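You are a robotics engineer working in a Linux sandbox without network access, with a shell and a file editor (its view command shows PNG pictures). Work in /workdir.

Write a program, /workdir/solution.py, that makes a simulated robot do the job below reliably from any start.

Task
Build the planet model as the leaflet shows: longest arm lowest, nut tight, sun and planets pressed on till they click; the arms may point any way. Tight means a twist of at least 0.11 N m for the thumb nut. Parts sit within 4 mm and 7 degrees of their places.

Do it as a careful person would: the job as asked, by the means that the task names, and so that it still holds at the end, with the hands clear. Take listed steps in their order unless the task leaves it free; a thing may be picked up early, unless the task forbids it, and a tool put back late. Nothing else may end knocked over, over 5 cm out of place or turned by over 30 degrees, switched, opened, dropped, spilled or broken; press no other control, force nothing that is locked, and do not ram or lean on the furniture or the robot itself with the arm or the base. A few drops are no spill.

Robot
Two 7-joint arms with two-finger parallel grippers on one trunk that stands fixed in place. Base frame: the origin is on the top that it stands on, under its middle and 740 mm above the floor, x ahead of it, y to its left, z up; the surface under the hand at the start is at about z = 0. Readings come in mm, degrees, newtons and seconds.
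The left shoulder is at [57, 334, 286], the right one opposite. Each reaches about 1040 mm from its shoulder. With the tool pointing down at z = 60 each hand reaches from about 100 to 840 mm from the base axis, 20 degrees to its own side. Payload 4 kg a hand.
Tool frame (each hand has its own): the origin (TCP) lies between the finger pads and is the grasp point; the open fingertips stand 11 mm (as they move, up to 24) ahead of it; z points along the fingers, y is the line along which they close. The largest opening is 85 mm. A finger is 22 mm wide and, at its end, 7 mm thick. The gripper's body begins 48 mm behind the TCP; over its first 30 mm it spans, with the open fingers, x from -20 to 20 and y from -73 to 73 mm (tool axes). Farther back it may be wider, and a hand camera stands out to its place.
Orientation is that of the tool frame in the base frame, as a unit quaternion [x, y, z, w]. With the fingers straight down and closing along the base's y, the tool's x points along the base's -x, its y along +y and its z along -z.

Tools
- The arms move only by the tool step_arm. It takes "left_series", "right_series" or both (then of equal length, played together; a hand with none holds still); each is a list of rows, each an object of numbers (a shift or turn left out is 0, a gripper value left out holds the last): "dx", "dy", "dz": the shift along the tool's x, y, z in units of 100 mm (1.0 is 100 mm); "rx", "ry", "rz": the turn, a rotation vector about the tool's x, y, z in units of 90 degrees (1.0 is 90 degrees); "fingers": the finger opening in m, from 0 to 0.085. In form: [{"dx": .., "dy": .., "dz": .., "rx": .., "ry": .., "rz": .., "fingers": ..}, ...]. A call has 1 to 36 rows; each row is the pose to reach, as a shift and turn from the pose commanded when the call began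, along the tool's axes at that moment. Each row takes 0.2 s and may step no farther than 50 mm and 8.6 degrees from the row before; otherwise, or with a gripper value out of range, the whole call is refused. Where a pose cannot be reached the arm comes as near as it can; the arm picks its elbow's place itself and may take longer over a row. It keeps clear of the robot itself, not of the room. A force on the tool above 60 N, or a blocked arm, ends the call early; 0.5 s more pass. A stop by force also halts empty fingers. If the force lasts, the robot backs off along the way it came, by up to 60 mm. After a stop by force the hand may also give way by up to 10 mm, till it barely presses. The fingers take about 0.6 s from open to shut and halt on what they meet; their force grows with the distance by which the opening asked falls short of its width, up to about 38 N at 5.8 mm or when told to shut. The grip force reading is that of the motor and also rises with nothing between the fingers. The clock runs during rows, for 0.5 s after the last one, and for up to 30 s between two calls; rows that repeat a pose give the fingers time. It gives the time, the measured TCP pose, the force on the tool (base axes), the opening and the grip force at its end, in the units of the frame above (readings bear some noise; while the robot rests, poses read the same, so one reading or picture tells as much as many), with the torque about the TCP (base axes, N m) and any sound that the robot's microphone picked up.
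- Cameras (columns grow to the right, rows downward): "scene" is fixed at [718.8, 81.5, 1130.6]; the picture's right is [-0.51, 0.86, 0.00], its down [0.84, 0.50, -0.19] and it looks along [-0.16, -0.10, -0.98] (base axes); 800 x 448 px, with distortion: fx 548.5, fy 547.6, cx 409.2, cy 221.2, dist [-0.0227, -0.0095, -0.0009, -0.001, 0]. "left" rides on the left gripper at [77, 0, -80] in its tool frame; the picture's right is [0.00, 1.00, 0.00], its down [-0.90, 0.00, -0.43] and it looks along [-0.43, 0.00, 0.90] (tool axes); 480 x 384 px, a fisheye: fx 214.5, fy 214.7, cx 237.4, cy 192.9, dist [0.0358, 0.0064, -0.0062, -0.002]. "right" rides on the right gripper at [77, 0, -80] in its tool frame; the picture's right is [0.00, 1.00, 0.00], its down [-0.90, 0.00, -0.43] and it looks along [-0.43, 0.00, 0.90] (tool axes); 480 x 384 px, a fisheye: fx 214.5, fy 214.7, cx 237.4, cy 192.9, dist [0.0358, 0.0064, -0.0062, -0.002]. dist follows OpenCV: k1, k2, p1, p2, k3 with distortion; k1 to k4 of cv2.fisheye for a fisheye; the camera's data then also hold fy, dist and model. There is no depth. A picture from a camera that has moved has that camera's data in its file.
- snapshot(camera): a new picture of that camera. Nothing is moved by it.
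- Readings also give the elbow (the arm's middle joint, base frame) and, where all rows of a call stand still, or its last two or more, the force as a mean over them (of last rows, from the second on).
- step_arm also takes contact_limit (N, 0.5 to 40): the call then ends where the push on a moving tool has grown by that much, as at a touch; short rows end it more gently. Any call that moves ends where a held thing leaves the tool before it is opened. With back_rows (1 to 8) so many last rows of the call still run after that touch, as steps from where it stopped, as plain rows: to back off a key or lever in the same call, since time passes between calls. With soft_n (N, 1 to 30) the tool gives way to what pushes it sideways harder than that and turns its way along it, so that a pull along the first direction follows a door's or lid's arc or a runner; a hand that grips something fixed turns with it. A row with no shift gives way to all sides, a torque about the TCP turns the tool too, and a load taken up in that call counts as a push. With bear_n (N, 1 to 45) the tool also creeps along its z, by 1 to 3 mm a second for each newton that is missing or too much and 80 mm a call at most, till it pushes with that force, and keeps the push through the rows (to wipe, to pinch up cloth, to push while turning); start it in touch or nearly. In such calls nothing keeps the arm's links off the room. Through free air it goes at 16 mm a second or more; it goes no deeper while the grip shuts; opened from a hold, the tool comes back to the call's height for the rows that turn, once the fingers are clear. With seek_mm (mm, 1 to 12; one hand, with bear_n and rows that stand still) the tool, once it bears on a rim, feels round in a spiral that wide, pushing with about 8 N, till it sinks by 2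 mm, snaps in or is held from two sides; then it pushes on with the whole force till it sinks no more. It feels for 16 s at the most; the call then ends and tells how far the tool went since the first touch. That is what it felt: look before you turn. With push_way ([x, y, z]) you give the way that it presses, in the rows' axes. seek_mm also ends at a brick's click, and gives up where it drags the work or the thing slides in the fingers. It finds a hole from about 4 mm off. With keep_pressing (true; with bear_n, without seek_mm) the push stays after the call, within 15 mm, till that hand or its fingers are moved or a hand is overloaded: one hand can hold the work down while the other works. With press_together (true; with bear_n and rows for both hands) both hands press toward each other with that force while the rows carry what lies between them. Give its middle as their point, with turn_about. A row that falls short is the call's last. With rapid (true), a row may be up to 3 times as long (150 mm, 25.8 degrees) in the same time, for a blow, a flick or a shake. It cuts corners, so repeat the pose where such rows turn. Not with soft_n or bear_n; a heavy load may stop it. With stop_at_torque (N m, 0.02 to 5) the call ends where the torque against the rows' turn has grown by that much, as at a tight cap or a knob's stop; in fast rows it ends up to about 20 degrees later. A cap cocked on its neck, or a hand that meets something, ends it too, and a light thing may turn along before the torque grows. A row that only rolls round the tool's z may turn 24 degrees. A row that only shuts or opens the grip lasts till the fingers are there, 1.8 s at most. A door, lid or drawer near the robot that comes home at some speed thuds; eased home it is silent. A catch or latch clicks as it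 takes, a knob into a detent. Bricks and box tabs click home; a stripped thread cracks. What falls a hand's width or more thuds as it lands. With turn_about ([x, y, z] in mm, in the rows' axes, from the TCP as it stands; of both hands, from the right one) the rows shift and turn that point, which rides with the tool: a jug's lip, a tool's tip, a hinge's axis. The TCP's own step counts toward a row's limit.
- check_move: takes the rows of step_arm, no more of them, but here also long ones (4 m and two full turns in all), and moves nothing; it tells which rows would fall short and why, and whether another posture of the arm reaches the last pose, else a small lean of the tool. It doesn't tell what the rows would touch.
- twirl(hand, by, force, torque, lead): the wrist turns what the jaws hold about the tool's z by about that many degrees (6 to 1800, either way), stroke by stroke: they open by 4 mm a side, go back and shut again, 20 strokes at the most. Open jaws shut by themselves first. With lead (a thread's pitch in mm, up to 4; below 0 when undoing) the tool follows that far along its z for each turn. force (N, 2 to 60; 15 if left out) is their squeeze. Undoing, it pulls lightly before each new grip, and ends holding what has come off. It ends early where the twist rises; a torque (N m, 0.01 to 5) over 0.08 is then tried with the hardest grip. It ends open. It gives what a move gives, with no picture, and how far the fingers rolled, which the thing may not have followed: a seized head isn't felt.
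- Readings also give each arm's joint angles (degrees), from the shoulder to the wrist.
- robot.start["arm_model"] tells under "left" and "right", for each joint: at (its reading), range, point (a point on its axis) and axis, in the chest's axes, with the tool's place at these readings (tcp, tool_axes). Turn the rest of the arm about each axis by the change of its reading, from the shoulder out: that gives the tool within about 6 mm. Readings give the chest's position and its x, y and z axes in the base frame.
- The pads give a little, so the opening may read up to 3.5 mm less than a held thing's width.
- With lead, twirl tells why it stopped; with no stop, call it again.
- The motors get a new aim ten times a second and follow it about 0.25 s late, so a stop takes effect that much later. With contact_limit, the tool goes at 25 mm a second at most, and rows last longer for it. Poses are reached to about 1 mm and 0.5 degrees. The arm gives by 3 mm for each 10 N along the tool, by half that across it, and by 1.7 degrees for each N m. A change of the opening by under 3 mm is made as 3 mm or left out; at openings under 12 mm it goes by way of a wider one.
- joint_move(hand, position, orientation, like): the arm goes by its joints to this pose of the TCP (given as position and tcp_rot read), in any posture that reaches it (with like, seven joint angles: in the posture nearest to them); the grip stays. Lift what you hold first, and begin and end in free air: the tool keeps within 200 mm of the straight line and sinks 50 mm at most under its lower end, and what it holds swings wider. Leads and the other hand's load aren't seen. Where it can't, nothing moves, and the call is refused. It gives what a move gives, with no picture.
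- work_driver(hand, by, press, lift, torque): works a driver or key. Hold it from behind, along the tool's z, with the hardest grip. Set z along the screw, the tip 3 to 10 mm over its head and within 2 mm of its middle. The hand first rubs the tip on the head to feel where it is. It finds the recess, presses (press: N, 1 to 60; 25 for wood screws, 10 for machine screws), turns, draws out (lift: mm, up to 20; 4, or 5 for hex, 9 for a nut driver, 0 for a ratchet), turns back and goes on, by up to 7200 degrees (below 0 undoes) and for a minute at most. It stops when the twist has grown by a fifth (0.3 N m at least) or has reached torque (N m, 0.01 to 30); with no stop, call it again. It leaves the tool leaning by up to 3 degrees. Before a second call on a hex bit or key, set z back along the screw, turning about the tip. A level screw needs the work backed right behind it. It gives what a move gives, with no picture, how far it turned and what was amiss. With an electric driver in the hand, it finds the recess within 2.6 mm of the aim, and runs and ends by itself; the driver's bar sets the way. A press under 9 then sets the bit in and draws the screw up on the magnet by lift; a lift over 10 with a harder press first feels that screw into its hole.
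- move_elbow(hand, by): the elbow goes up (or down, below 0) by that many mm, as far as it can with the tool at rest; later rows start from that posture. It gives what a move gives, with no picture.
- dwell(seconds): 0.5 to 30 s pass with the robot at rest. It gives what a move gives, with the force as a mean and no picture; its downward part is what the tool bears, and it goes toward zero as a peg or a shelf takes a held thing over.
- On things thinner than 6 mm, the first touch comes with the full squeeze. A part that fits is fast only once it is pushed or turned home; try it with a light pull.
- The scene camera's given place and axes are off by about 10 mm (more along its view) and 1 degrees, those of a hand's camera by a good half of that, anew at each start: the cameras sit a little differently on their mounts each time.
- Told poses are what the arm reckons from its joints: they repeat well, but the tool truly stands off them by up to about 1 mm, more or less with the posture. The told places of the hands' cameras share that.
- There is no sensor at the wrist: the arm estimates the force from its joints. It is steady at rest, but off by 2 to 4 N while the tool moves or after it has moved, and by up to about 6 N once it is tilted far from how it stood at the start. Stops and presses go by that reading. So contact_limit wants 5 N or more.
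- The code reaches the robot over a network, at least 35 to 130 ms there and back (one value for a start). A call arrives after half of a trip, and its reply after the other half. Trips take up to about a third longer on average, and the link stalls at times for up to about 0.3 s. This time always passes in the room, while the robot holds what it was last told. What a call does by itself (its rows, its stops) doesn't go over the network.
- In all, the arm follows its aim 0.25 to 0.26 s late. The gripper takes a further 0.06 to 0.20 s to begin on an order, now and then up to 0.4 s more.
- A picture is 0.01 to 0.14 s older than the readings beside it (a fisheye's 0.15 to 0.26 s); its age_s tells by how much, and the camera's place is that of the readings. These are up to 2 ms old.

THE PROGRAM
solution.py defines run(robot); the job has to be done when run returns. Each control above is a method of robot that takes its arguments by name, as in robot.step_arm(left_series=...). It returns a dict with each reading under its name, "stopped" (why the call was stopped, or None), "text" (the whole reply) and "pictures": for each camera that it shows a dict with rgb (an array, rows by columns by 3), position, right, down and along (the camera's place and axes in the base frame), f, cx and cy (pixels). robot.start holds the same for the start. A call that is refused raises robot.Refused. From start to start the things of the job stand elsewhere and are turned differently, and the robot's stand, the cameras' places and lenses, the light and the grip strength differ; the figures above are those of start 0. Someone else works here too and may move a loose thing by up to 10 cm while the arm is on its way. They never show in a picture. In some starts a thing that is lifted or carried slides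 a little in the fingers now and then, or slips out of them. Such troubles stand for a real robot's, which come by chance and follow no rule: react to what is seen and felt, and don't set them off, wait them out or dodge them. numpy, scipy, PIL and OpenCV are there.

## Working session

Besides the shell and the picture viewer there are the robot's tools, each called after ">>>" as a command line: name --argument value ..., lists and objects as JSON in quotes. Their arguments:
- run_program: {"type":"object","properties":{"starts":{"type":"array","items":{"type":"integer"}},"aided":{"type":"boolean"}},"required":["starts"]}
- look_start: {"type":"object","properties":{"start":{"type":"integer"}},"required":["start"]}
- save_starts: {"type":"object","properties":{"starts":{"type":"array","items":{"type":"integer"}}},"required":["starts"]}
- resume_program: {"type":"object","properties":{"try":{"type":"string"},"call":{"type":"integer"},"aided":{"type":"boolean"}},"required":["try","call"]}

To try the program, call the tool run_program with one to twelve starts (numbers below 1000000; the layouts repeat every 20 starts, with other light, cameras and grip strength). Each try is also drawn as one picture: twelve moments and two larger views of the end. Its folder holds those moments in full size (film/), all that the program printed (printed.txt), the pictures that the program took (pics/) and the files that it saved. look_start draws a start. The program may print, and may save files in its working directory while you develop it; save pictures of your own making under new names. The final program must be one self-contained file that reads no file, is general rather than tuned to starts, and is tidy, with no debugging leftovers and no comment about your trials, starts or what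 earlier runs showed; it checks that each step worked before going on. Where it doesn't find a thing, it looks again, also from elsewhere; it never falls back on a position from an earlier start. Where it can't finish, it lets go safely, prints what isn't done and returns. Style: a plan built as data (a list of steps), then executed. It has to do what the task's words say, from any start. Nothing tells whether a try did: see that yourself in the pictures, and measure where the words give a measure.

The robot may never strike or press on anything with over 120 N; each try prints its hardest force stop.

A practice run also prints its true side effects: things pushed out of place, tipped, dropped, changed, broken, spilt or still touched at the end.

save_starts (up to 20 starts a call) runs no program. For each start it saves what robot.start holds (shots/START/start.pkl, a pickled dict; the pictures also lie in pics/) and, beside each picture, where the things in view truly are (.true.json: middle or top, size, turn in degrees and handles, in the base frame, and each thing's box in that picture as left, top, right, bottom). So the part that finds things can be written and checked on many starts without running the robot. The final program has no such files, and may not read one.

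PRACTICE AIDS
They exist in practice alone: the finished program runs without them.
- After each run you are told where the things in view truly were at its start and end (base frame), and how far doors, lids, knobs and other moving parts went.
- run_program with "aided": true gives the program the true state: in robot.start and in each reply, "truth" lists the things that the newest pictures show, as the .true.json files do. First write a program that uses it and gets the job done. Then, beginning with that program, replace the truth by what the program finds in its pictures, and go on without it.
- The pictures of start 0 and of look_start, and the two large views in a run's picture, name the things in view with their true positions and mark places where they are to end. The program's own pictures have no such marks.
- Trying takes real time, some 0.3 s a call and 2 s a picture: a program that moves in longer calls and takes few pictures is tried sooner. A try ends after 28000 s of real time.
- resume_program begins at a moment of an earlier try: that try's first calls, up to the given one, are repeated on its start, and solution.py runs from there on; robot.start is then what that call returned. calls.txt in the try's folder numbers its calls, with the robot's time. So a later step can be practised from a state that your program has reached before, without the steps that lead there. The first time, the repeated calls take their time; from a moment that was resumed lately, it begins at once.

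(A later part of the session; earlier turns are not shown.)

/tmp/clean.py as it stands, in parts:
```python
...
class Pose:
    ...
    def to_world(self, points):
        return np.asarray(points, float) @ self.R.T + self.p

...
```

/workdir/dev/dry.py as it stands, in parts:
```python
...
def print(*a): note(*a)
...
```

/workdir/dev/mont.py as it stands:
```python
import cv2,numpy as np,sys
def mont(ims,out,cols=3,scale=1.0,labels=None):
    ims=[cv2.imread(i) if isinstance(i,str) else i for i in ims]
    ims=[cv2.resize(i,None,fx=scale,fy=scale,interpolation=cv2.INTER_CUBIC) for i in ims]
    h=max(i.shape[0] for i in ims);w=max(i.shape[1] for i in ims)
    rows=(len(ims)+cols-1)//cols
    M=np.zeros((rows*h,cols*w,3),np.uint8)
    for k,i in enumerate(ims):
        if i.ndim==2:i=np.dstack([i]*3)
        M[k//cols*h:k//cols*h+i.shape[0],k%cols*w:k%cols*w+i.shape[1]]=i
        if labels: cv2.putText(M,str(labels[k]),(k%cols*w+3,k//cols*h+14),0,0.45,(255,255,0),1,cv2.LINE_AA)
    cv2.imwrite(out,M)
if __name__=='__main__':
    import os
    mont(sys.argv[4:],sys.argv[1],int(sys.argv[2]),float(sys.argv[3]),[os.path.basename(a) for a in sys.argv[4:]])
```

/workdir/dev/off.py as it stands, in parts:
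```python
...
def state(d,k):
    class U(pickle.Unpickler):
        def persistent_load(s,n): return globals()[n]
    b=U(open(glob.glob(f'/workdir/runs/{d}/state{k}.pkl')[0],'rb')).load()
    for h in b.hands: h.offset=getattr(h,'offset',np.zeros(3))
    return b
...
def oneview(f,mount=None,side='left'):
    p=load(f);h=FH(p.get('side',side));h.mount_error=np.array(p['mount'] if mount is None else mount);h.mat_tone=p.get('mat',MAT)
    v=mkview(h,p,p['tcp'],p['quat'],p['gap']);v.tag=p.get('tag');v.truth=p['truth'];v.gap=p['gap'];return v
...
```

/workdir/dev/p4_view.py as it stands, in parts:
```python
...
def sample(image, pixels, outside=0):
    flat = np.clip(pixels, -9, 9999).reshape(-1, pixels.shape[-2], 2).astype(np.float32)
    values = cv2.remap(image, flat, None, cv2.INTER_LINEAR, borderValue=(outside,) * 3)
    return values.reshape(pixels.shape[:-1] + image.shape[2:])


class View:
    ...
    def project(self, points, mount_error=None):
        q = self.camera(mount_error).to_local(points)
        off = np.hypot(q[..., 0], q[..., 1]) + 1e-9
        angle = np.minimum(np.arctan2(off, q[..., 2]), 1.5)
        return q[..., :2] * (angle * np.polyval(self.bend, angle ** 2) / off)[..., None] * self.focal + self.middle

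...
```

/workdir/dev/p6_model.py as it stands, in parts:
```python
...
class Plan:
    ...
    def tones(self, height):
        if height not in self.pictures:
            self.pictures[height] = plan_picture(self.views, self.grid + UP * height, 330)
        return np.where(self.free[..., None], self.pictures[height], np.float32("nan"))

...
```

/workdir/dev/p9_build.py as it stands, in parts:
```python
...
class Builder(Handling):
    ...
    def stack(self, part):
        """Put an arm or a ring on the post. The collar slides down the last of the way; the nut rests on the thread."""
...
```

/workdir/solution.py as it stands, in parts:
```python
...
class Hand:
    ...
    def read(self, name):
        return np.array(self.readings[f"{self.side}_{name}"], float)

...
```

```bash
cd /workdir; python3 - <<'EOF'
import ast,re,collections
src=open('solution.py').read();t=ast.parse(src)
names=collections.Counter(re.findall(r'[A-Za-z_][A-Za-z_0-9]*',src))
for n in ast.walk(t):
    if isinstance(n,(ast.FunctionDef,ast.ClassDef)) and names[n.name]<2 and not n.name.startswith('__'): print('unused',n.name)
    if isinstance(n,ast.Name) and n.id.isupper() and names[n.id]<2: print('unused',n.id)
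    if isinstance(n,ast.Attribute) and isinstance(n.ctx,ast.Store) and names[n.attr]<2: print('unused attr',n.attr)
EOF
grep -n "#" solution.py | grep -v "# -----"
```

```text
unused run
142:ELBOW_SWING = 2.6  # mm that the elbow may swing out for each degree that the tool turns
153:        self.limits[4:6] = (-120, 120), (6, self.limits[5, 1])  # the wrist is never to flip over
973:    socket_doubt = 16.0  # degrees by which the socket's direction may be misjudged
1218:            bite = depth - width / 2 * abs(R[:, 1] @ self.pose.R[:, 2])  # how deep the shallower finger reaches
1225:    planets = {  # radius, its pin's distance from the post, tone, spread of the tone
1536:            part.not_at, part.least_sure = [], 0.85 * part.least_sure  # the next search also follows fainter signs
1761:PIN_SAG = 0.025  # mm that a pin gives way under the lightest press, for each mm from the post
1762:TIPPING_MOMENT = 1400.0  # N mm about the dial's rim that the base bears unheld
2130:            hand.relax_at(home.shifted(UP * 1.5))  # an arm that is still bent would flick its loose planet off
```

```bash
cd /workdir; ls dev/*.png dev/*leaf* /tmp/*leaf* 2>/dev/null | head; python3 - <<'EOF'
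exec(open('/workdir/dev/off.py').read())
d='045_start177';b=state(d,0);L=b.room.leaflet
y,z=np.meshgrid(np.arange(-220,220,.28),np.arange(310,-5,-.28));P=L.to_world(np.stack([0*y,y,z],-1))
best=[]
for f in sorted(glob.glob(f'/workdir/runs/{d}/v*.pkl')):
    v=oneview(f);s=np.isfinite(v.tones(P[::60,::60])).mean();px=v.project(P[::60,::60]);area=cv2.contourArea(cv2.convexHull(px.reshape(-1,2).astype(np.float32)))
    best.append((s**4*area,f))
best.sort(reverse=True);v=oneview(best[0][1]);print(best[:3])
cv2.imwrite('/tmp/m.png',np.clip(sample(v.rgb,v.project(P))[...,::-1]*1.4,0,255).astype(np.uint8))
EOF
```

```text
/tmp/leaf.png
[(np.float64(8504.168468820135), '/workdir/runs/045_start177/v022.pkl'), (np.float64(8469.962303510401), '/workdir/runs/045_start177/v003.pkl'), (np.float64(8459.073628725839), '/workdir/runs/045_start177/v135.pkl')]
```

View /tmp/leaf.png

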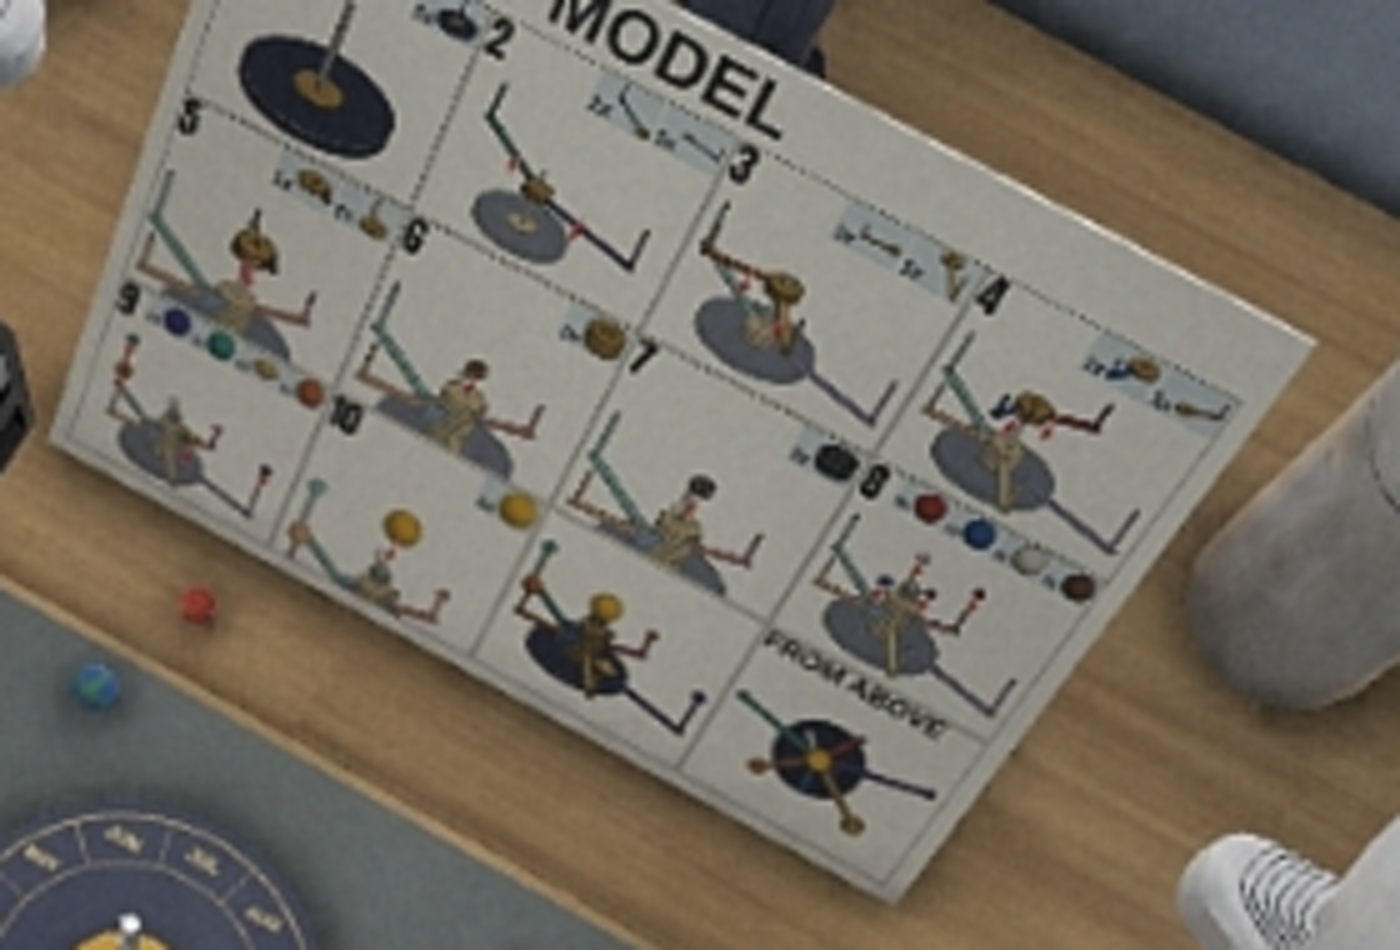

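View /tmp/m.png

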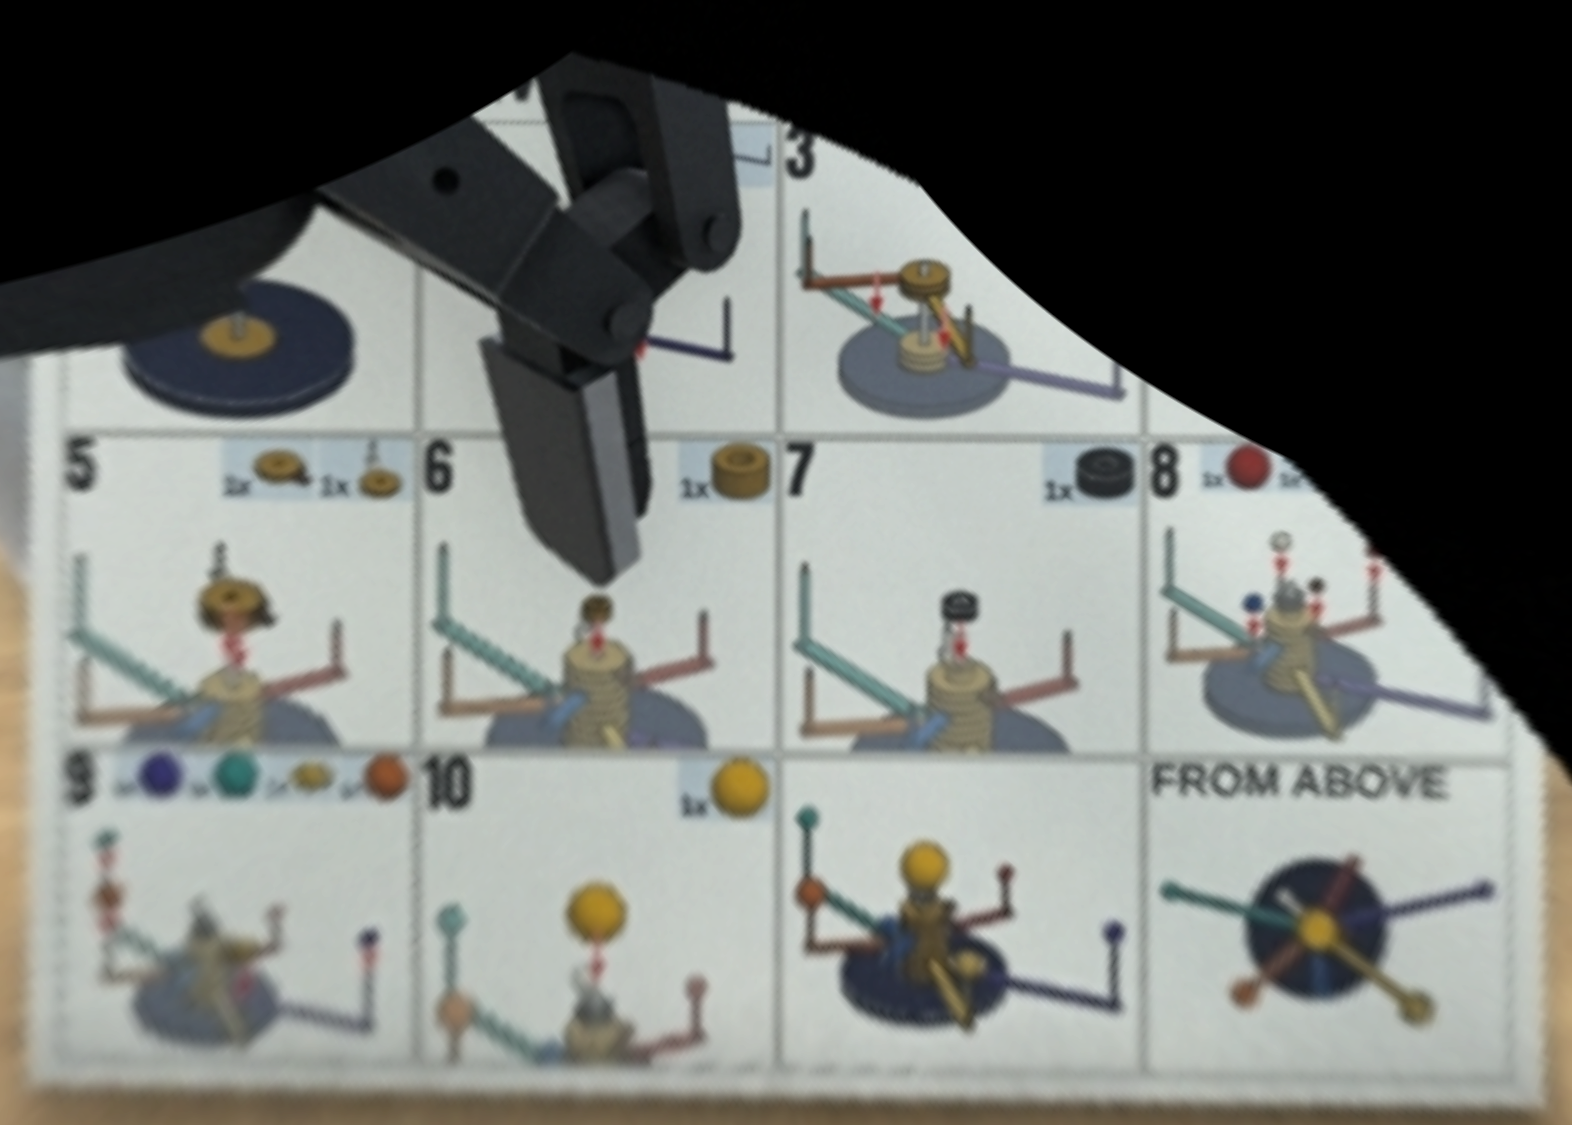

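>>> run_program --starts '[180,181,182,183,184,185,186,187,188,189]'

```text
start 180: the program ran to its end; ended at 2079 s after 1408 calls; force stops 0; side effects: none; picture: runs/046_start180/film.png
truly, at the start (base frame, mm): planet model base middle [480.0, -20.0, 74.0], turned 90.0 degrees; planet arm middle [379.0, -285.0, 52.0], turned 90.0 degrees; planet arm middle [437.0, -251.0, 47.0], turned -90.0 degrees; planet arm middle [458.0, -476.0, 43.0], turned -88.0 degrees; planet arm middle [553.0, -219.0, 38.0], turned -90.0 degrees; planet arm middle [611.0, -341.0, 34.0], turned 90.0 degrees; planet arm middle [367.0, 196.0, 29.0], turned 126.0 degrees; planet arm middle [355.0, 361.0, 25.0], turned -177.0 degrees; planet arm middle [660.0, -85.0, 18.0], turned 75.0 degrees; brass collar middle [521.0, 395.0, 10.0], turned -6.0 degrees; model neptune ball middle [408.0, 306.0, 18.0], turned 17.0 degrees; model uranus ball middle [580.0, 107.0, 18.0], turned -58.0 degrees; model saturn ball middle [466.0, 228.0, 20.0], turned 94.0 degrees; model jupiter ball middle [640.0, 140.0, 23.0], turned -119.0 degrees; model mars ball middle [309.0, -83.0, 7.0], turned 132.0 degrees; model earth ball middle [367.0, -100.0, 17.0], turned 157.0 degrees
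truly, at the end (base frame, mm): planet model base middle [480.0, -20.0, 74.0], turned 90.0 degrees; planet arm middle [414.0, 45.0, 72.0], turned 136.0 degrees; planet arm middle [460.0, -98.0, 76.0], turned -105.0 degrees; planet arm middle [484.0, 45.0, 81.0], turned 87.0 degrees; planet arm middle [435.0, -3.0, 85.0], turned 160.0 degrees; planet arm middle [484.0, -56.0, 90.0], turned -84.0 degrees; planet arm middle [471.0, 5.0, 94.0], turned 111.0 degrees; planet arm middle [495.0, -11.0, 99.0], turned 30.0 degrees; planet arm middle [472.0, -22.0, 103.0], turned -166.0 degrees; brass collar middle [480.0, -20.0, 106.0], turned -121.0 degrees; model neptune ball middle [334.0, 124.0, 120.0], turned -102.0 degrees; model uranus ball middle [434.0, -195.0, 120.0], turned 114.0 degrees; model saturn ball middle [489.0, 130.0, 122.0], turned -45.0 degrees; model jupiter ball middle [372.0, 20.0, 125.0], turned -100.0 degrees; model mars ball middle [490.0, -112.0, 117.0], turned -115.0 degrees; model earth ball middle [454.0, 48.0, 119.0], turned -74.0 degrees
done: find the base and the parts
done: put the Neptune arm on the post
done: put the Uranus arm on the post
done: put the Saturn arm on the post
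  the right hand did not get there: stopped in row 1 (right hand): the held thing left the tool; the commanded pose is now the measured one
  Jupiter arm slipped out of the fingers
done: put the Jupiter arm on the post
done: put the Mars arm on the post
done: put the Earth arm on the post
done: put the Venus arm on the post
done: put the Mercury arm on the post
done: put the collar on the post
done: put the nut on the post
done: tighten the nut
done: press Mercury on
done: press Venus on
done: press Earth on
done: press Mars on
done: press Jupiter on
done: press Saturn on
  Uranus is not to be seen at its place
  Uranus is not to be seen at its place
done: press Uranus on
done: press Neptune on
done: press the sun on

start 181: the program ran to its end; ended at 3288 s after 2129 calls; force stops 0; side effects: none; picture: runs/046_start181/film.png
truly, at the start (base frame, mm): planet model base middle [447.0, -1.0, 74.0], turned -40.0 degrees; planet arm middle [208.0, -116.0, 52.0], turned 45.0 degrees; planet arm middle [273.0, -133.0, 47.0], turned -135.0 degrees; planet arm middle [270.0, -217.0, 43.0], turned 45.0 degrees; planet arm middle [378.0, -192.0, 38.0], turned -135.0 degrees; planet arm middle [171.0, -378.0, 26.0], turned -133.0 degrees; planet arm middle [510.0, 186.0, 29.0], turned 45.0 degrees; planet arm middle [462.0, 361.0, 17.0], turned 16.0 degrees; planet arm middle [510.0, -145.0, 20.0], turned 45.0 degrees; brass collar middle [703.0, 242.0, 14.0], turned 114.0 degrees; model neptune ball middle [510.0, 117.0, 18.0], turned -44.0 degrees; model uranus ball middle [635.0, -61.0, 18.0], turned 19.0 degrees; model saturn ball middle [616.0, 265.0, 20.0], turned 114.0 degrees; model jupiter ball middle [771.0, 170.0, 23.0], turned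 20.0 degrees; model mars ball middle [367.0, 95.0, 15.0], turned 172.0 degrees; model earth ball middle [666.0, 335.0, 17.0], turned 54.0 degrees
truly, at the end (base frame, mm): planet model base middle [447.0, -1.0, 74.0], turned -40.0 degrees; planet arm middle [532.0, 36.0, 72.0], turned 24.0 degrees; planet arm middle [373.0, -34.0, 76.0], turned -156.0 degrees; planet arm middle [382.0, -1.0, 81.0], turned 180.0 degrees; planet arm middle [420.0, -41.0, 85.0], turned -124.0 degrees; planet arm middle [481.0, 11.0, 90.0], turned 19.0 degrees; planet arm middle [420.0, -7.0, 94.0], turned -169.0 degrees; planet arm middle [447.0, 16.0, 99.0], turned 90.0 degrees; planet arm middle [450.0, -9.0, 103.0], turned -67.0 degrees; brass collar middle [447.0, -1.0, 106.0], turned -22.0 degrees; model neptune ball middle [634.0, 82.0, 120.0], turned 177.0 degrees; model uranus ball middle [281.0, -75.0, 120.0], turned 90.0 degrees; model saturn ball middle [297.0, 0.0, 122.0], turned 157.0 degrees; model jupiter ball middle [381.0, -97.0, 125.0], turned 47.0 degrees; model mars ball middle [534.0, 29.0, 117.0], turned 71.0 degrees; model earth ball middle [375.0, -16.0, 119.0], turned 143.0 degrees
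done: find the base and the parts
done: put the Neptune arm on the post
done: put the Uranus arm on the post
done: put the Saturn arm on the post
done: put the Jupiter arm on the post
done: put the Mars arm on the post
done: put the Earth arm on the post
done: put the Venus arm on the post
done: put the Mercury arm on the post
done: put the collar on the post
done: put the nut on the post
done: tighten the nut
  Mercury is nowhere to be seen
  Mercury could not be turned the right way up
done: press Mercury on
done: press Venus on
done: press Earth on
done: press Mars on
done: press Jupiter on
done: press Saturn on
done: press Uranus on
done: press Neptune on
done: press the sun on

start 182: the program ran to its end; ended at 2174 s after 1473 calls; force stops 0; side effects: none; picture: runs/046_start182/film.png
truly, at the start (base frame, mm): planet model base middle [480.0, -20.0, 74.0], turned 90.0 degrees; planet arm middle [379.0, -285.0, 52.0], turned 90.0 degrees; planet arm middle [437.0, -251.0, 47.0], turned -90.0 degrees; planet arm middle [345.0, -485.0, 35.0], turned -164.0 degrees; planet arm middle [620.0, -188.0, 38.0], turned 5.0 degrees; planet arm middle [625.0, -443.0, 30.0], turned 55.0 degrees; planet arm middle [379.0, 142.0, 29.0], turned 90.0 degrees; planet arm middle [340.0, 371.0, 25.0], turned -172.0 degrees; planet arm middle [638.0, 19.0, 20.0], turned 0.0 degrees; brass collar middle [662.0, 181.0, 10.0], turned -83.0 degrees; model neptune ball middle [422.0, 231.0, 18.0], turned -93.0 degrees; model uranus ball middle [471.0, 406.0, 9.0], turned 43.0 degrees; model saturn ball middle [362.0, 280.0, 20.0], turned -114.0 degrees; model jupiter ball middle [600.0, 372.0, 23.0], turned 177.0 degrees; model mars ball middle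 [413.0, 293.0, 15.0], turned -24.0 degrees; model earth ball middle [352.0, -40.0, 17.0], turned -93.0 degrees
truly, at the end (base frame, mm): planet model base middle [480.0, -20.0, 74.0], turned 90.0 degrees; planet arm middle [490.0, 72.0, 72.0], turned 84.0 degrees; planet arm middle [439.0, -90.0, 76.0], turned -120.0 degrees; planet arm middle [508.0, 39.0, 81.0], turned 65.0 degrees; planet arm middle [506.0, -62.0, 85.0], turned -58.0 degrees; planet arm middle [467.0, -55.0, 90.0], turned -110.0 degrees; planet arm middle [474.0, 6.0, 94.0], turned 102.0 degrees; planet arm middle [497.0, -22.0, 99.0], turned -4.0 degrees; planet arm middle [472.0, -23.0, 103.0], turned -163.0 degrees; brass collar middle [480.0, -20.0, 106.0], turned 175.0 degrees; model neptune ball middle [501.0, 183.0, 120.0], turned 137.0 degrees; model uranus ball middle [388.0, -176.0, 120.0], turned 148.0 degrees; model saturn ball middle [543.0, 115.0, 122.0], turned -141.0 degrees; model jupiter ball middle [541.0, -119.0, 125.0], turned -132.0 degrees; model mars ball middle [448.0, -107.0, 117.0], turned 27.0 degrees; model earth ball middle [465.0, 51.0, 119.0], turned 49.0 degrees
done: find the base and the parts
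done: put the Neptune arm on the post
done: put the Uranus arm on the post
done: put the Saturn arm on the post
done: put the Jupiter arm on the post
done: put the Mars arm on the post
done: put the Earth arm on the post
done: put the Venus arm on the post
done: put the Mercury arm on the post
  collar has been moved
done: put the collar on the post
done: put the nut on the post
done: tighten the nut
done: press Mercury on
done: press Venus on
done: press Earth on
done: press Mars on
done: press Jupiter on
done: press Saturn on
done: press Uranus on
done: press Neptune on
done: press the sun on

start 183: the program ran to its end; ended at 1948 s after 1305 calls; force stops 0; side effects: none; picture: runs/046_start183/film.png
truly, at the start (base frame, mm): planet model base middle [469.0, -29.0, 74.0], turned -173.0 degrees; planet arm middle [379.0, -285.0, 52.0], turned 90.0 degrees; planet arm middle [437.0, -251.0, 47.0], turned -90.0 degrees; planet arm middle [479.0, -504.0, 38.0], turned -70.0 degrees; planet arm middle [553.0, -219.0, 38.0], turned -90.0 degrees; planet arm middle [595.0, -393.0, 34.0], turned -70.0 degrees; planet arm middle [379.0, 142.0, 29.0], turned 90.0 degrees; planet arm middle [251.0, 264.0, 17.0], turned -127.0 degrees; planet arm middle [634.0, -203.0, 20.0], turned -153.0 degrees; brass collar middle [481.0, 96.0, 14.0], turned -86.0 degrees; model neptune ball middle [366.0, 367.0, 18.0], turned -73.0 degrees; model uranus ball middle [631.0, 2.0, 18.0], turned 93.0 degrees; model saturn ball middle [444.0, 180.0, 20.0], turned -138.0 degrees; model jupiter ball middle [616.0, -80.0, 23.0], turned -115.0 degrees; model mars ball middle [355.0, 268.0, 15.0], turned -55.0 degrees; model earth ball middle [414.0, 361.0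, 17.0], turned -69.0 degrees
truly, at the end (base frame, mm): planet model base middle [469.0, -29.0, 74.0], turned -173.0 degrees; planet arm middle [417.0, -106.0, 72.0], turned -124.0 degrees; planet arm middle [460.0, -109.0, 76.0], turned -97.0 degrees; planet arm middle [415.0, 8.0, 81.0], turned 146.0 degrees; planet arm middle [435.0, -63.0, 85.0], turned -135.0 degrees; planet arm middle [477.0, -64.0, 90.0], turned -77.0 degrees; planet arm middle [442.0, -25.0, 94.0], turned 172.0 degrees; planet arm middle [486.0, -25.0, 99.0], turned 12.0 degrees; planet arm middle [466.0, -21.0, 103.0], turned 112.0 degrees; brass collar middle [469.0, -29.0, 106.0], turned -151.0 degrees; model neptune ball middle [354.0, -198.0, 120.0], turned -153.0 degrees; model uranus ball middle [448.0, -208.0, 120.0], turned -126.0 degrees; model saturn ball middle [345.0, 56.0, 122.0], turned -125.0 degrees; model jupiter ball middle [387.0, -111.0, 125.0], turned 19.0 degrees; model mars ball middle [489.0, -118.0, 117.0], turned -92.0 degrees; model earth ball middle [397.0, -19.0, 119.0], turned 26.0 degrees
done: find the base and the parts
done: put the Neptune arm on the post
done: put the Uranus arm on the post
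done: put the Saturn arm on the post
done: put the Jupiter arm on the post
done: put the Mars arm on the post
done: put the Earth arm on the post
done: put the Venus arm on the post
done: put the Mercury arm on the post
done: put the collar on the post
done: put the nut on the post
done: tighten the nut
done: press Mercury on
done: press Venus on
done: press Earth on
done: press Mars on
done: press Jupiter on
  Saturn did not find its pin
done: press Saturn on
done: press Uranus on
done: press Neptune on
done: press the sun on

start 184: the program ran to its end; ended at 1805 s after 1282 calls; force stops 0; side effects: none; picture: runs/046_start184/film.png
truly, at the start (base frame, mm): planet model base middle [480.0, 80.0, 74.0], turned 90.0 degrees; planet arm middle [379.0, -185.0, 52.0], turned 90.0 degrees; planet arm middle [437.0, -151.0, 47.0], turned -90.0 degrees; planet arm middle [563.0, -386.0, 35.0], turned -21.0 degrees; planet arm middle [553.0, -119.0, 38.0], turned -90.0 degrees; planet arm middle [611.0, -242.0, 34.0], turned 90.0 degrees; planet arm middle [212.0, 339.0, 21.0], turned 130.0 degrees; planet arm middle [371.0, 471.0, 25.0], turned 95.0 degrees; planet arm middle [654.0, -67.0, 19.0], turned -114.0 degrees; brass collar middle [564.0, 356.0, 14.0], turned 130.0 degrees; model neptune ball middle [375.0, 338.0, 18.0], turned 114.0 degrees; model uranus ball middle [586.0, 413.0, 18.0], turned -57.0 degrees; model saturn ball middle [416.0, 232.0, 20.0], turned 75.0 degrees; model jupiter ball middle [649.0, 82.0, 23.0], turned -54.0 degrees; model mars ball middle [457.0, 409.0, 15.0], turned -77.0 degrees; model earth ball middle [280.0, 220.0, 9.0], turned -136.0 degrees
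truly, at the end (base frame, mm): planet model base middle [480.0, 80.0, 74.0], turned 90.0 degrees; planet arm middle [502.0, 170.0, 72.0], turned 76.0 degrees; planet arm middle [455.0, 3.0, 76.0], turned -108.0 degrees; planet arm middle [421.0, 107.0, 81.0], turned 155.0 degrees; planet arm middle [494.0, 33.0, 85.0], turned -73.0 degrees; planet arm middle [455.0, 53.0, 90.0], turned -133.0 degrees; planet arm middle [506.0, 74.0, 94.0], turned -14.0 degrees; planet arm middle [472.0, 96.0, 99.0], turned 114.0 degrees; planet arm middle [480.0, 72.0, 103.0], turned -88.0 degrees; brass collar middle [480.0, 80.0, 106.0], turned 163.0 degrees; model neptune ball middle [529.0, 279.0, 120.0], turned 145.0 degrees; model uranus ball middle [424.0, -93.0, 120.0], turned 32.0 degrees; model saturn ball middle [344.0, 142.0, 122.0], turned -25.0 degrees; model jupiter ball middle [514.0, -31.0, 125.0], turned 92.0 degrees; model mars ball middle [417.0, 13.0, 117.0], turned -89.0 degrees; model earth ball middle [551.0, 63.0, 119.0], turned 32.0 degrees
done: find the base and the parts
done: put the Neptune arm on the post
done: put the Uranus arm on the post
done: put the Saturn arm on the post
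done: put the Jupiter arm on the post
done: put the Mars arm on the post
done: put the Earth arm on the post
done: put the Venus arm on the post
done: put the Mercury arm on the post
done: put the collar on the post
done: put the nut on the post
done: tighten the nut
done: press Mercury on
done: press Venus on
done: press Earth on
done: press Mars on
done: press Jupiter on
done: press Saturn on
done: press Uranus on
done: press Neptune on
done: press the sun on

start 185: the program ran to its end; ended at 1807 s after 1227 calls; force stops 0; side effects: none; picture: runs/046_start185/film.png
truly, at the start (base frame, mm): planet model base middle [467.0, 71.0, 74.0], turned 45.0 degrees; planet arm middle [208.0, -45.0, 52.0], turned 45.0 degrees; planet arm middle [273.0, -62.0, 47.0], turned -135.0 degrees; planet arm middle [270.0, -147.0, 43.0], turned 45.0 degrees; planet arm middle [378.0, -121.0, 38.0], turned -135.0 degrees; planet arm middle [188.0, -292.0, 26.0], turned 156.0 degrees; planet arm middle [483.0, 269.0, 29.0], turned -139.0 degrees; planet arm middle [648.0, 392.0, 25.0], turned -128.0 degrees; planet arm middle [500.0, -132.0, 20.0], turned -29.0 degrees; brass collar middle [764.0, 236.0, 14.0], turned -109.0 degrees; model neptune ball middle [548.0, 349.0, 18.0], turned 177.0 degrees; model uranus ball middle [628.0, 47.0, 18.0], turned 1.0 degrees; model saturn ball middle [392.0, 210.0, 13.0], turned -159.0 degrees; model jupiter ball middle [585.0, -14.0, 23.0], turned 116.0 degrees; model mars ball middle [708.0, 347.0, 15.0], turned -143.0 degrees; model earth ball middle [612.0, 232.0, 17.0], turned -2.0 degrees
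truly, at the end (base frame, mm): planet model base middle [467.0, 71.0, 74.0], turned 45.0 degrees; planet arm middle [513.0, -9.0, 72.0], turned -60.0 degrees; planet arm middle [391.0, 44.0, 76.0], turned -160.0 degrees; planet arm middle [500.0, 127.0, 81.0], turned 59.0 degrees; planet arm middle [437.0, 33.0, 85.0], turned -129.0 degrees; planet arm middle [432.0, 82.0, 90.0], turned 162.0 degrees; planet arm middle [474.0, 97.0, 94.0], turned 74.0 degrees; planet arm middle [474.0, 55.0, 99.0], turned -65.0 degrees; planet arm middle [461.0, 77.0, 103.0], turned 130.0 degrees; brass collar middle [467.0, 71.0, 106.0], turned 77.0 degrees; model neptune ball middle [569.0, -106.0, 120.0], turned -82.0 degrees; model uranus ball middle [297.0, 10.0, 120.0], turned -39.0 degrees; model saturn ball middle [544.0, 200.0, 122.0], turned 133.0 degrees; model jupiter ball middle [394.0, -20.0, 125.0], turned -138.0 degrees; model mars ball middle [379.0, 99.0, 117.0], turned -104.0 degrees; model earth ball middle [487.0, 141.0, 119.0], turned -147.0 degrees
done: find the base and the parts
done: put the Neptune arm on the post
done: put the Uranus arm on the post
done: put the Saturn arm on the post
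done: put the Jupiter arm on the post
done: put the Mars arm on the post
done: put the Earth arm on the post
done: put the Venus arm on the post
done: put the Mercury arm on the post
done: put the collar on the post
done: put the nut on the post
done: tighten the nut
done: press Mercury on
done: press Venus on
done: press Earth on
done: press Mars on
done: press Jupiter on
done: press Saturn on
done: press Uranus on
done: press Neptune on
done: press the sun on

start 186: the program ran to its end; ended at 1821 s after 1170 calls; force stops 0; side effects: none; picture: runs/046_start186/film.png
truly, at the start (base frame, mm): planet model base middle [426.0, 11.0, 74.0], turned 44.0 degrees; planet arm middle [206.0, -108.0, 52.0], turned 45.0 degrees; planet arm middle [271.0, -125.0, 47.0], turned -135.0 degrees; planet arm middle [269.0, -210.0, 43.0], turned 45.0 degrees; planet arm middle [376.0, -184.0, 38.0], turned -135.0 degrees; planet arm middle [252.0, -363.0, 34.0], turned -178.0 degrees; planet arm middle [522.0, 213.0, 29.0], turned -52.0 degrees; planet arm middle [610.0, 358.0, 24.0], turned -61.0 degrees; planet arm middle [621.0, -97.0, 17.0], turned -79.0 degrees; brass collar middle [589.0, -29.0, 14.0], turned -16.0 degrees; model neptune ball middle [715.0, 308.0, 18.0], turned 179.0 degrees; model uranus ball middle [696.0, 83.0, 18.0], turned -123.0 degrees; model saturn ball middle [667.0, 233.0, 20.0], turned -18.0 degrees; model jupiter ball middle [619.0, 100.0, 23.0], turned 18.0 degrees; model mars ball middle [462.0, 383.0, 7.0], turned 83.0 degrees; model earth ball middle [531.0, 102.0, 17.0], turned -143.0 degrees
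truly, at the end (base frame, mm): planet model base middle [426.0, 12.0, 74.0], turned 44.0 degrees; planet arm middle [474.0, -68.0, 72.0], turned -59.0 degrees; planet arm middle [358.0, -31.0, 76.0], turned -148.0 degrees; planet arm middle [438.0, 76.0, 81.0], turned 80.0 degrees; planet arm middle [405.0, -31.0, 85.0], turned -116.0 degrees; planet arm middle [403.0, 40.0, 90.0], turned 129.0 degrees; planet arm middle [400.0, 6.0, 94.0], turned -168.0 degrees; planet arm middle [444.0, 12.0, 99.0], turned 1.0 degrees; planet arm middle [425.0, 3.0, 103.0], turned -96.0 degrees; model neptune ball middle [531.0, -165.0, 120.0], turned 9.0 degrees; model uranus ball middle [273.0, -84.0, 120.0], turned -42.0 degrees; model saturn ball middle [452.0, 160.0, 122.0], turned -84.0 degrees; model jupiter ball middle [375.0, -92.0, 125.0], turned -163.0 degrees; model mars ball middle [368.0, 83.0, 117.0], turned -16.0 degrees; model earth ball middle [355.0, -4.0, 119.0], turned -102.0 degrees; model venus ball middle [480.0, 13.0, 118.0], turned 107.0 degrees
done: find the base and the parts
done: put the Neptune arm on the post
done: put the Uranus arm on the post
done: put the Saturn arm on the post
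done: put the Jupiter arm on the post
done: put the Mars arm on the post
done: put the Earth arm on the post
done: put the Venus arm on the post
done: put the Mercury arm on the post
done: put the collar on the post
done: put the nut on the post
done: tighten the nut
done: press Mercury on
done: press Venus on
done: press Earth on
done: press Mars on
done: press Jupiter on
done: press Saturn on
done: press Uranus on
done: press Neptune on
done: press the sun on

start 187: the program ran to its end; ended at 1734 s after 1118 calls; force stops 0; side effects: none; picture: runs/046_start187/film.png
truly, at the start (base frame, mm): planet model base middle [467.0, 0.0, 74.0], turned 45.0 degrees; planet arm middle [208.0, -116.0, 52.0], turned 45.0 degrees; planet arm middle [273.0, -133.0, 47.0], turned -135.0 degrees; planet arm middle [270.0, -217.0, 43.0], turned 45.0 degrees; planet arm middle [378.0, -192.0, 38.0], turned -135.0 degrees; planet arm middle [320.0, -352.0, 34.0], turned -81.0 degrees; planet arm middle [510.0, 186.0, 29.0], turned 45.0 degrees; planet arm middle [606.0, 282.0, 25.0], turned 45.0 degrees; planet arm middle [549.0, -160.0, 20.0], turned 60.0 degrees; brass collar middle [790.0, 93.0, 14.0], turned 104.0 degrees; model neptune ball middle [531.0, 336.0, 10.0], turned 168.0 degrees; model uranus ball middle [666.0, -79.0, 10.0], turned -83.0 degrees; model saturn ball middle [646.0, 206.0, 20.0], turned -104.0 degrees; model jupiter ball middle [831.0, 136.0, 23.0], turned 101.0 degrees; model mars ball middle [645.0, 346.0, 15.0], turned -106.0 degrees; model earth ball middle [518.0, 123.0, 17.0], turned -150.0 degrees
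truly, at the end (base frame, mm): planet model base middle [467.0, 0.0, 74.0], turned 45.0 degrees; planet arm middle [375.0, -7.0, 72.0], turned -175.0 degrees; planet arm middle [467.0, -81.0, 76.0], turned -90.0 degrees; planet arm middle [407.0, -26.0, 81.0], turned -156.0 degrees; planet arm middle [450.0, -45.0, 85.0], turned -111.0 degrees; planet arm middle [435.0, 16.0, 90.0], turned 154.0 degrees; planet arm middle [444.0, -13.0, 94.0], turned -151.0 degrees; planet arm middle [483.0, -7.0, 99.0], turned -24.0 degrees; planet arm middle [465.0, 8.0, 103.0], turned 102.0 degrees; brass collar middle [467.0, 0.0, 106.0], turned 78.0 degrees; model neptune ball middle [263.0, -16.0, 120.0], turned -133.0 degrees; model uranus ball middle [468.0, -181.0, 120.0], turned -107.0 degrees; model saturn ball middle [330.0, -60.0, 122.0], turned 139.0 degrees; model jupiter ball middle [425.0, -108.0, 125.0], turned -179.0 degrees; model mars ball middle [385.0, 41.0, 117.0], turned -136.0 degrees; model earth ball middle [403.0, -35.0, 119.0], turned 41.0 degrees
done: find the base and the parts
done: put the Neptune arm on the post
  the right hand did not get there: stopped in row 2 (right hand): the held thing left the tool; the commanded pose is now the measured one
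  Uranus arm slipped out of the fingers
done: put the Uranus arm on the post
done: put the Saturn arm on the post
done: put the Jupiter arm on the post
done: put the Mars arm on the post
done: put the Earth arm on the post
done: put the Venus arm on the post
done: put the Mercury arm on the post
done: put the collar on the post
done: put the nut on the post
done: tighten the nut
done: press Mercury on
done: press Venus on
done: press Earth on
done: press Mars on
done: press Jupiter on
done: press Saturn on
done: press Uranus on
done: press Neptune on
done: press the sun on

start 188: the program ran to its end; ended at 2150 s after 1384 calls; force stops 0; side effects: none; picture: runs/046_start188/film.png
truly, at the start (base frame, mm): planet model base middle [480.0, -20.0, 74.0], turned 90.0 degrees; planet arm middle [379.0, -285.0, 52.0], turned 90.0 degrees; planet arm middle [437.0, -251.0, 47.0], turned -90.0 degrees; planet arm middle [426.0, -475.0, 35.0], turned -165.0 degrees; planet arm middle [566.0, -205.0, 38.0], turned -10.0 degrees; planet arm middle [579.0, -289.0, 34.0], turned 177.0 degrees; planet arm middle [379.0, 142.0, 29.0], turned 90.0 degrees; planet arm middle [314.0, 277.0, 21.0], turned -139.0 degrees; planet arm middle [613.0, -49.0, 20.0], turned 92.0 degrees; brass collar middle [543.0, 200.0, 14.0], turned 37.0 degrees; model neptune ball middle [421.0, 250.0, 18.0], turned 165.0 degrees; model uranus ball middle [532.0, 315.0, 18.0], turned 156.0 degrees; model saturn ball middle [418.0, 336.0, 20.0], turned 124.0 degrees; model jupiter ball middle [474.0, 365.0, 23.0], turned 89.0 degrees; model mars ball middle [433.0, 135.0, 15.0], turned -87.0 degrees; model earth ball middle [331.0, -49.0, 9.0], turned 24.0 degrees
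truly, at the end (base frame, mm): planet model base middle [480.0, -20.0, 74.0], turned 90.0 degrees; planet arm middle [414.0, -85.0, 72.0], turned -136.0 degrees; planet arm middle [449.0, -94.0, 76.0], turned -113.0 degrees; planet arm middle [419.0, 3.0, 81.0], turned 160.0 degrees; planet arm middle [488.0, -68.0, 85.0], turned -81.0 degrees; planet arm middle [458.0, -49.0, 90.0], turned -128.0 degrees; planet arm middle [465.0, 3.0, 94.0], turned 124.0 degrees; planet arm middle [493.0, -33.0, 99.0], turned -46.0 degrees; planet arm middle [485.0, -13.0, 103.0], turned 54.0 degrees; brass collar middle [480.0, -20.0, 106.0], turned 144.0 degrees; model neptune ball middle [334.0, -163.0, 120.0], turned -115.0 degrees; model uranus ball middle [411.0, -187.0, 120.0], turned -44.0 degrees; model saturn ball middle [340.0, 32.0, 122.0], turned 114.0 degrees; model jupiter ball middle [499.0, -134.0, 125.0], turned 168.0 degrees; model mars ball middle [424.0, -93.0, 117.0], turned -49.0 degrees; model earth ball middle [439.0, 41.0, 119.0], turned -163.0 degrees
done: find the base and the parts
done: put the Neptune arm on the post
done: put the Uranus arm on the post
done: put the Saturn arm on the post
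done: put the Jupiter arm on the post
done: put the Mars arm on the post
done: put the Earth arm on the post
done: put the Venus arm on the post
done: put the Mercury arm on the post
done: put the collar on the post
done: put the nut on the post
done: tighten the nut
done: press Mercury on
done: press Venus on
done: press Earth on
done: press Mars on
done: press Jupiter on
done: press Saturn on
done: press Uranus on
done: press Neptune on
done: press the sun on

start 189: the program ran to its end; ended at 2473 s after 1625 calls; force stops 0; side effects: none; picture: runs/046_start189/film.png
truly, at the start (base frame, mm): planet model base middle [467.0, 0.0, 74.0], turned 45.0 degrees; planet arm middle [208.0, -116.0, 52.0], turned 45.0 degrees; planet arm middle [273.0, -133.0, 47.0], turned -135.0 degrees; planet arm middle [270.0, -217.0, 43.0], turned 45.0 degrees; planet arm middle [378.0, -192.0, 38.0], turned -135.0 degrees; planet arm middle [279.0, -308.0, 34.0], turned -141.0 degrees; planet arm middle [436.0, 166.0, 29.0], turned 46.0 degrees; planet arm middle [622.0, 277.0, 25.0], turned -50.0 degrees; planet arm middle [632.0, -80.0, 19.0], turned -135.0 degrees; brass collar middle [819.0, 189.0, 14.0], turned 53.0 degrees; model neptune ball middle [666.0, 335.0, 18.0], turned 159.0 degrees; model uranus ball middle [773.0, 296.0, 9.0], turned -59.0 degrees; model saturn ball middle [517.0, 220.0, 20.0], turned 16.0 degrees; model jupiter ball middle [537.0, -130.0, 23.0], turned -147.0 degrees; model mars ball middle [528.0, 99.0, 15.0], turned 51.0 degrees; model earth ball middle [475.0, 359.0, 9.0], turned -178.0 degrees
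truly, at the end (base frame, mm): planet model base middle [467.0, 0.0, 74.0], turned 45.0 degrees; planet arm middle [375.0, 6.0, 72.0], turned 176.0 degrees; planet arm middle [394.0, -33.0, 76.0], turned -156.0 degrees; planet arm middle [407.0, 26.0, 81.0], turned 157.0 degrees; planet arm middle [442.0, -41.0, 85.0], turned -122.0 degrees; planet arm middle [431.0, -7.0, 90.0], turned -169.0 degrees; planet arm middle [454.0, 23.0, 94.0], turned 120.0 degrees; planet arm middle [485.0, 0.0, 99.0], turned -1.0 degrees; planet arm middle [466.0, -9.0, 103.0], turned -99.0 degrees; model neptune ball middle [263.0, 13.0, 120.0], turned -169.0 degrees; model uranus ball middle [303.0, -75.0, 120.0], turned -125.0 degrees; model saturn ball middle [330.0, 59.0, 122.0], turned 156.0 degrees; model jupiter ball middle [406.0, -99.0, 125.0], turned -138.0 degrees; model mars ball middle [377.0, -18.0, 117.0], turned 31.0 degrees; model earth ball middle [431.0, 64.0, 119.0], turned 46.0 degrees; model venus ball middle [521.0, -1.0, 118.0], turned -168.0 degrees
done: find the base and the parts
done: put the Neptune arm on the post
done: put the Uranus arm on the post
done: put the Saturn arm on the post
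done: put the Jupiter arm on the post
done: put the Mars arm on the post
done: put the Earth arm on the post
done: put the Venus arm on the post
done: put the Mercury arm on the post
done: put the collar on the post
done: put the nut on the post
done: tighten the nut
done: press Mercury on
done: press Venus on
done: press Earth on
done: press Mars on
done: press Jupiter on
done: press Saturn on
done: press Uranus on
done: press Neptune on
done: press the sun on
```

```bash
cd /workdir/dev; cat ends.py; ls ../runs/046_start180 ../runs/046_start180/film; ls ../runs/046_start180/pics | wc -l; ls ../runs/046_start180/pics | tail -8; tail -5 ../runs/046_start180/calls.txt | cut -c1-300; python3 ends.py '046_*' && echo OK
```

```text
import sys,glob,cv2,numpy as np,os
sys.path.insert(0,'/workdir/dev')
from mont import mont
ds=sorted(glob.glob(f'/workdir/runs/{sys.argv[1]}'))
ims=[]
for d in ds:
    im=cv2.imread(sorted(glob.glob(d+'/film/11_*.png'))[0])
    h,w=im.shape[:2]
    hsv=cv2.cvtColor(im,cv2.COLOR_BGR2HSV)
    m=((hsv[...,0]>12)&(hsv[...,0]<28)&(hsv[...,1]>170)&(hsv[...,2]>120)).astype(np.float32)
    m=cv2.blur(m,(17,17));y,x=np.unravel_index(m.argmax(),m.shape)
    x=int(np.clip(x,110,w-110));y=int(np.clip(y,100,h-100))
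    ims.append(im[y-100:y+100,x-110:x+110])
mont(ims,'/tmp/m.png',4,2.0,[d.split('/')[-1] for d in ds])
../runs/046_start180:
calls.txt
film
film.png
pics
printed.txt
solution.py

../runs/046_start180/film:
00_0s.png
01_55s.png
02_104s.png
03_180s.png
04_285s.png
05_444s.png
06_678s.png
07_971s.png
08_1195s.png
09_1396s.png
10_1717s.png
11_2079s.png
448
978_left.json
978_left.png
981_left.json
981_left.png
984_left.json
984_left.png
996_left.json
996_left.png
1404 2072.7 s step_arm
1405 2073.8 s dwell
1406 2073.8 s snapshot
1407 2077.8 s step_arm
1408 2079.2 s step_arm
OK
```

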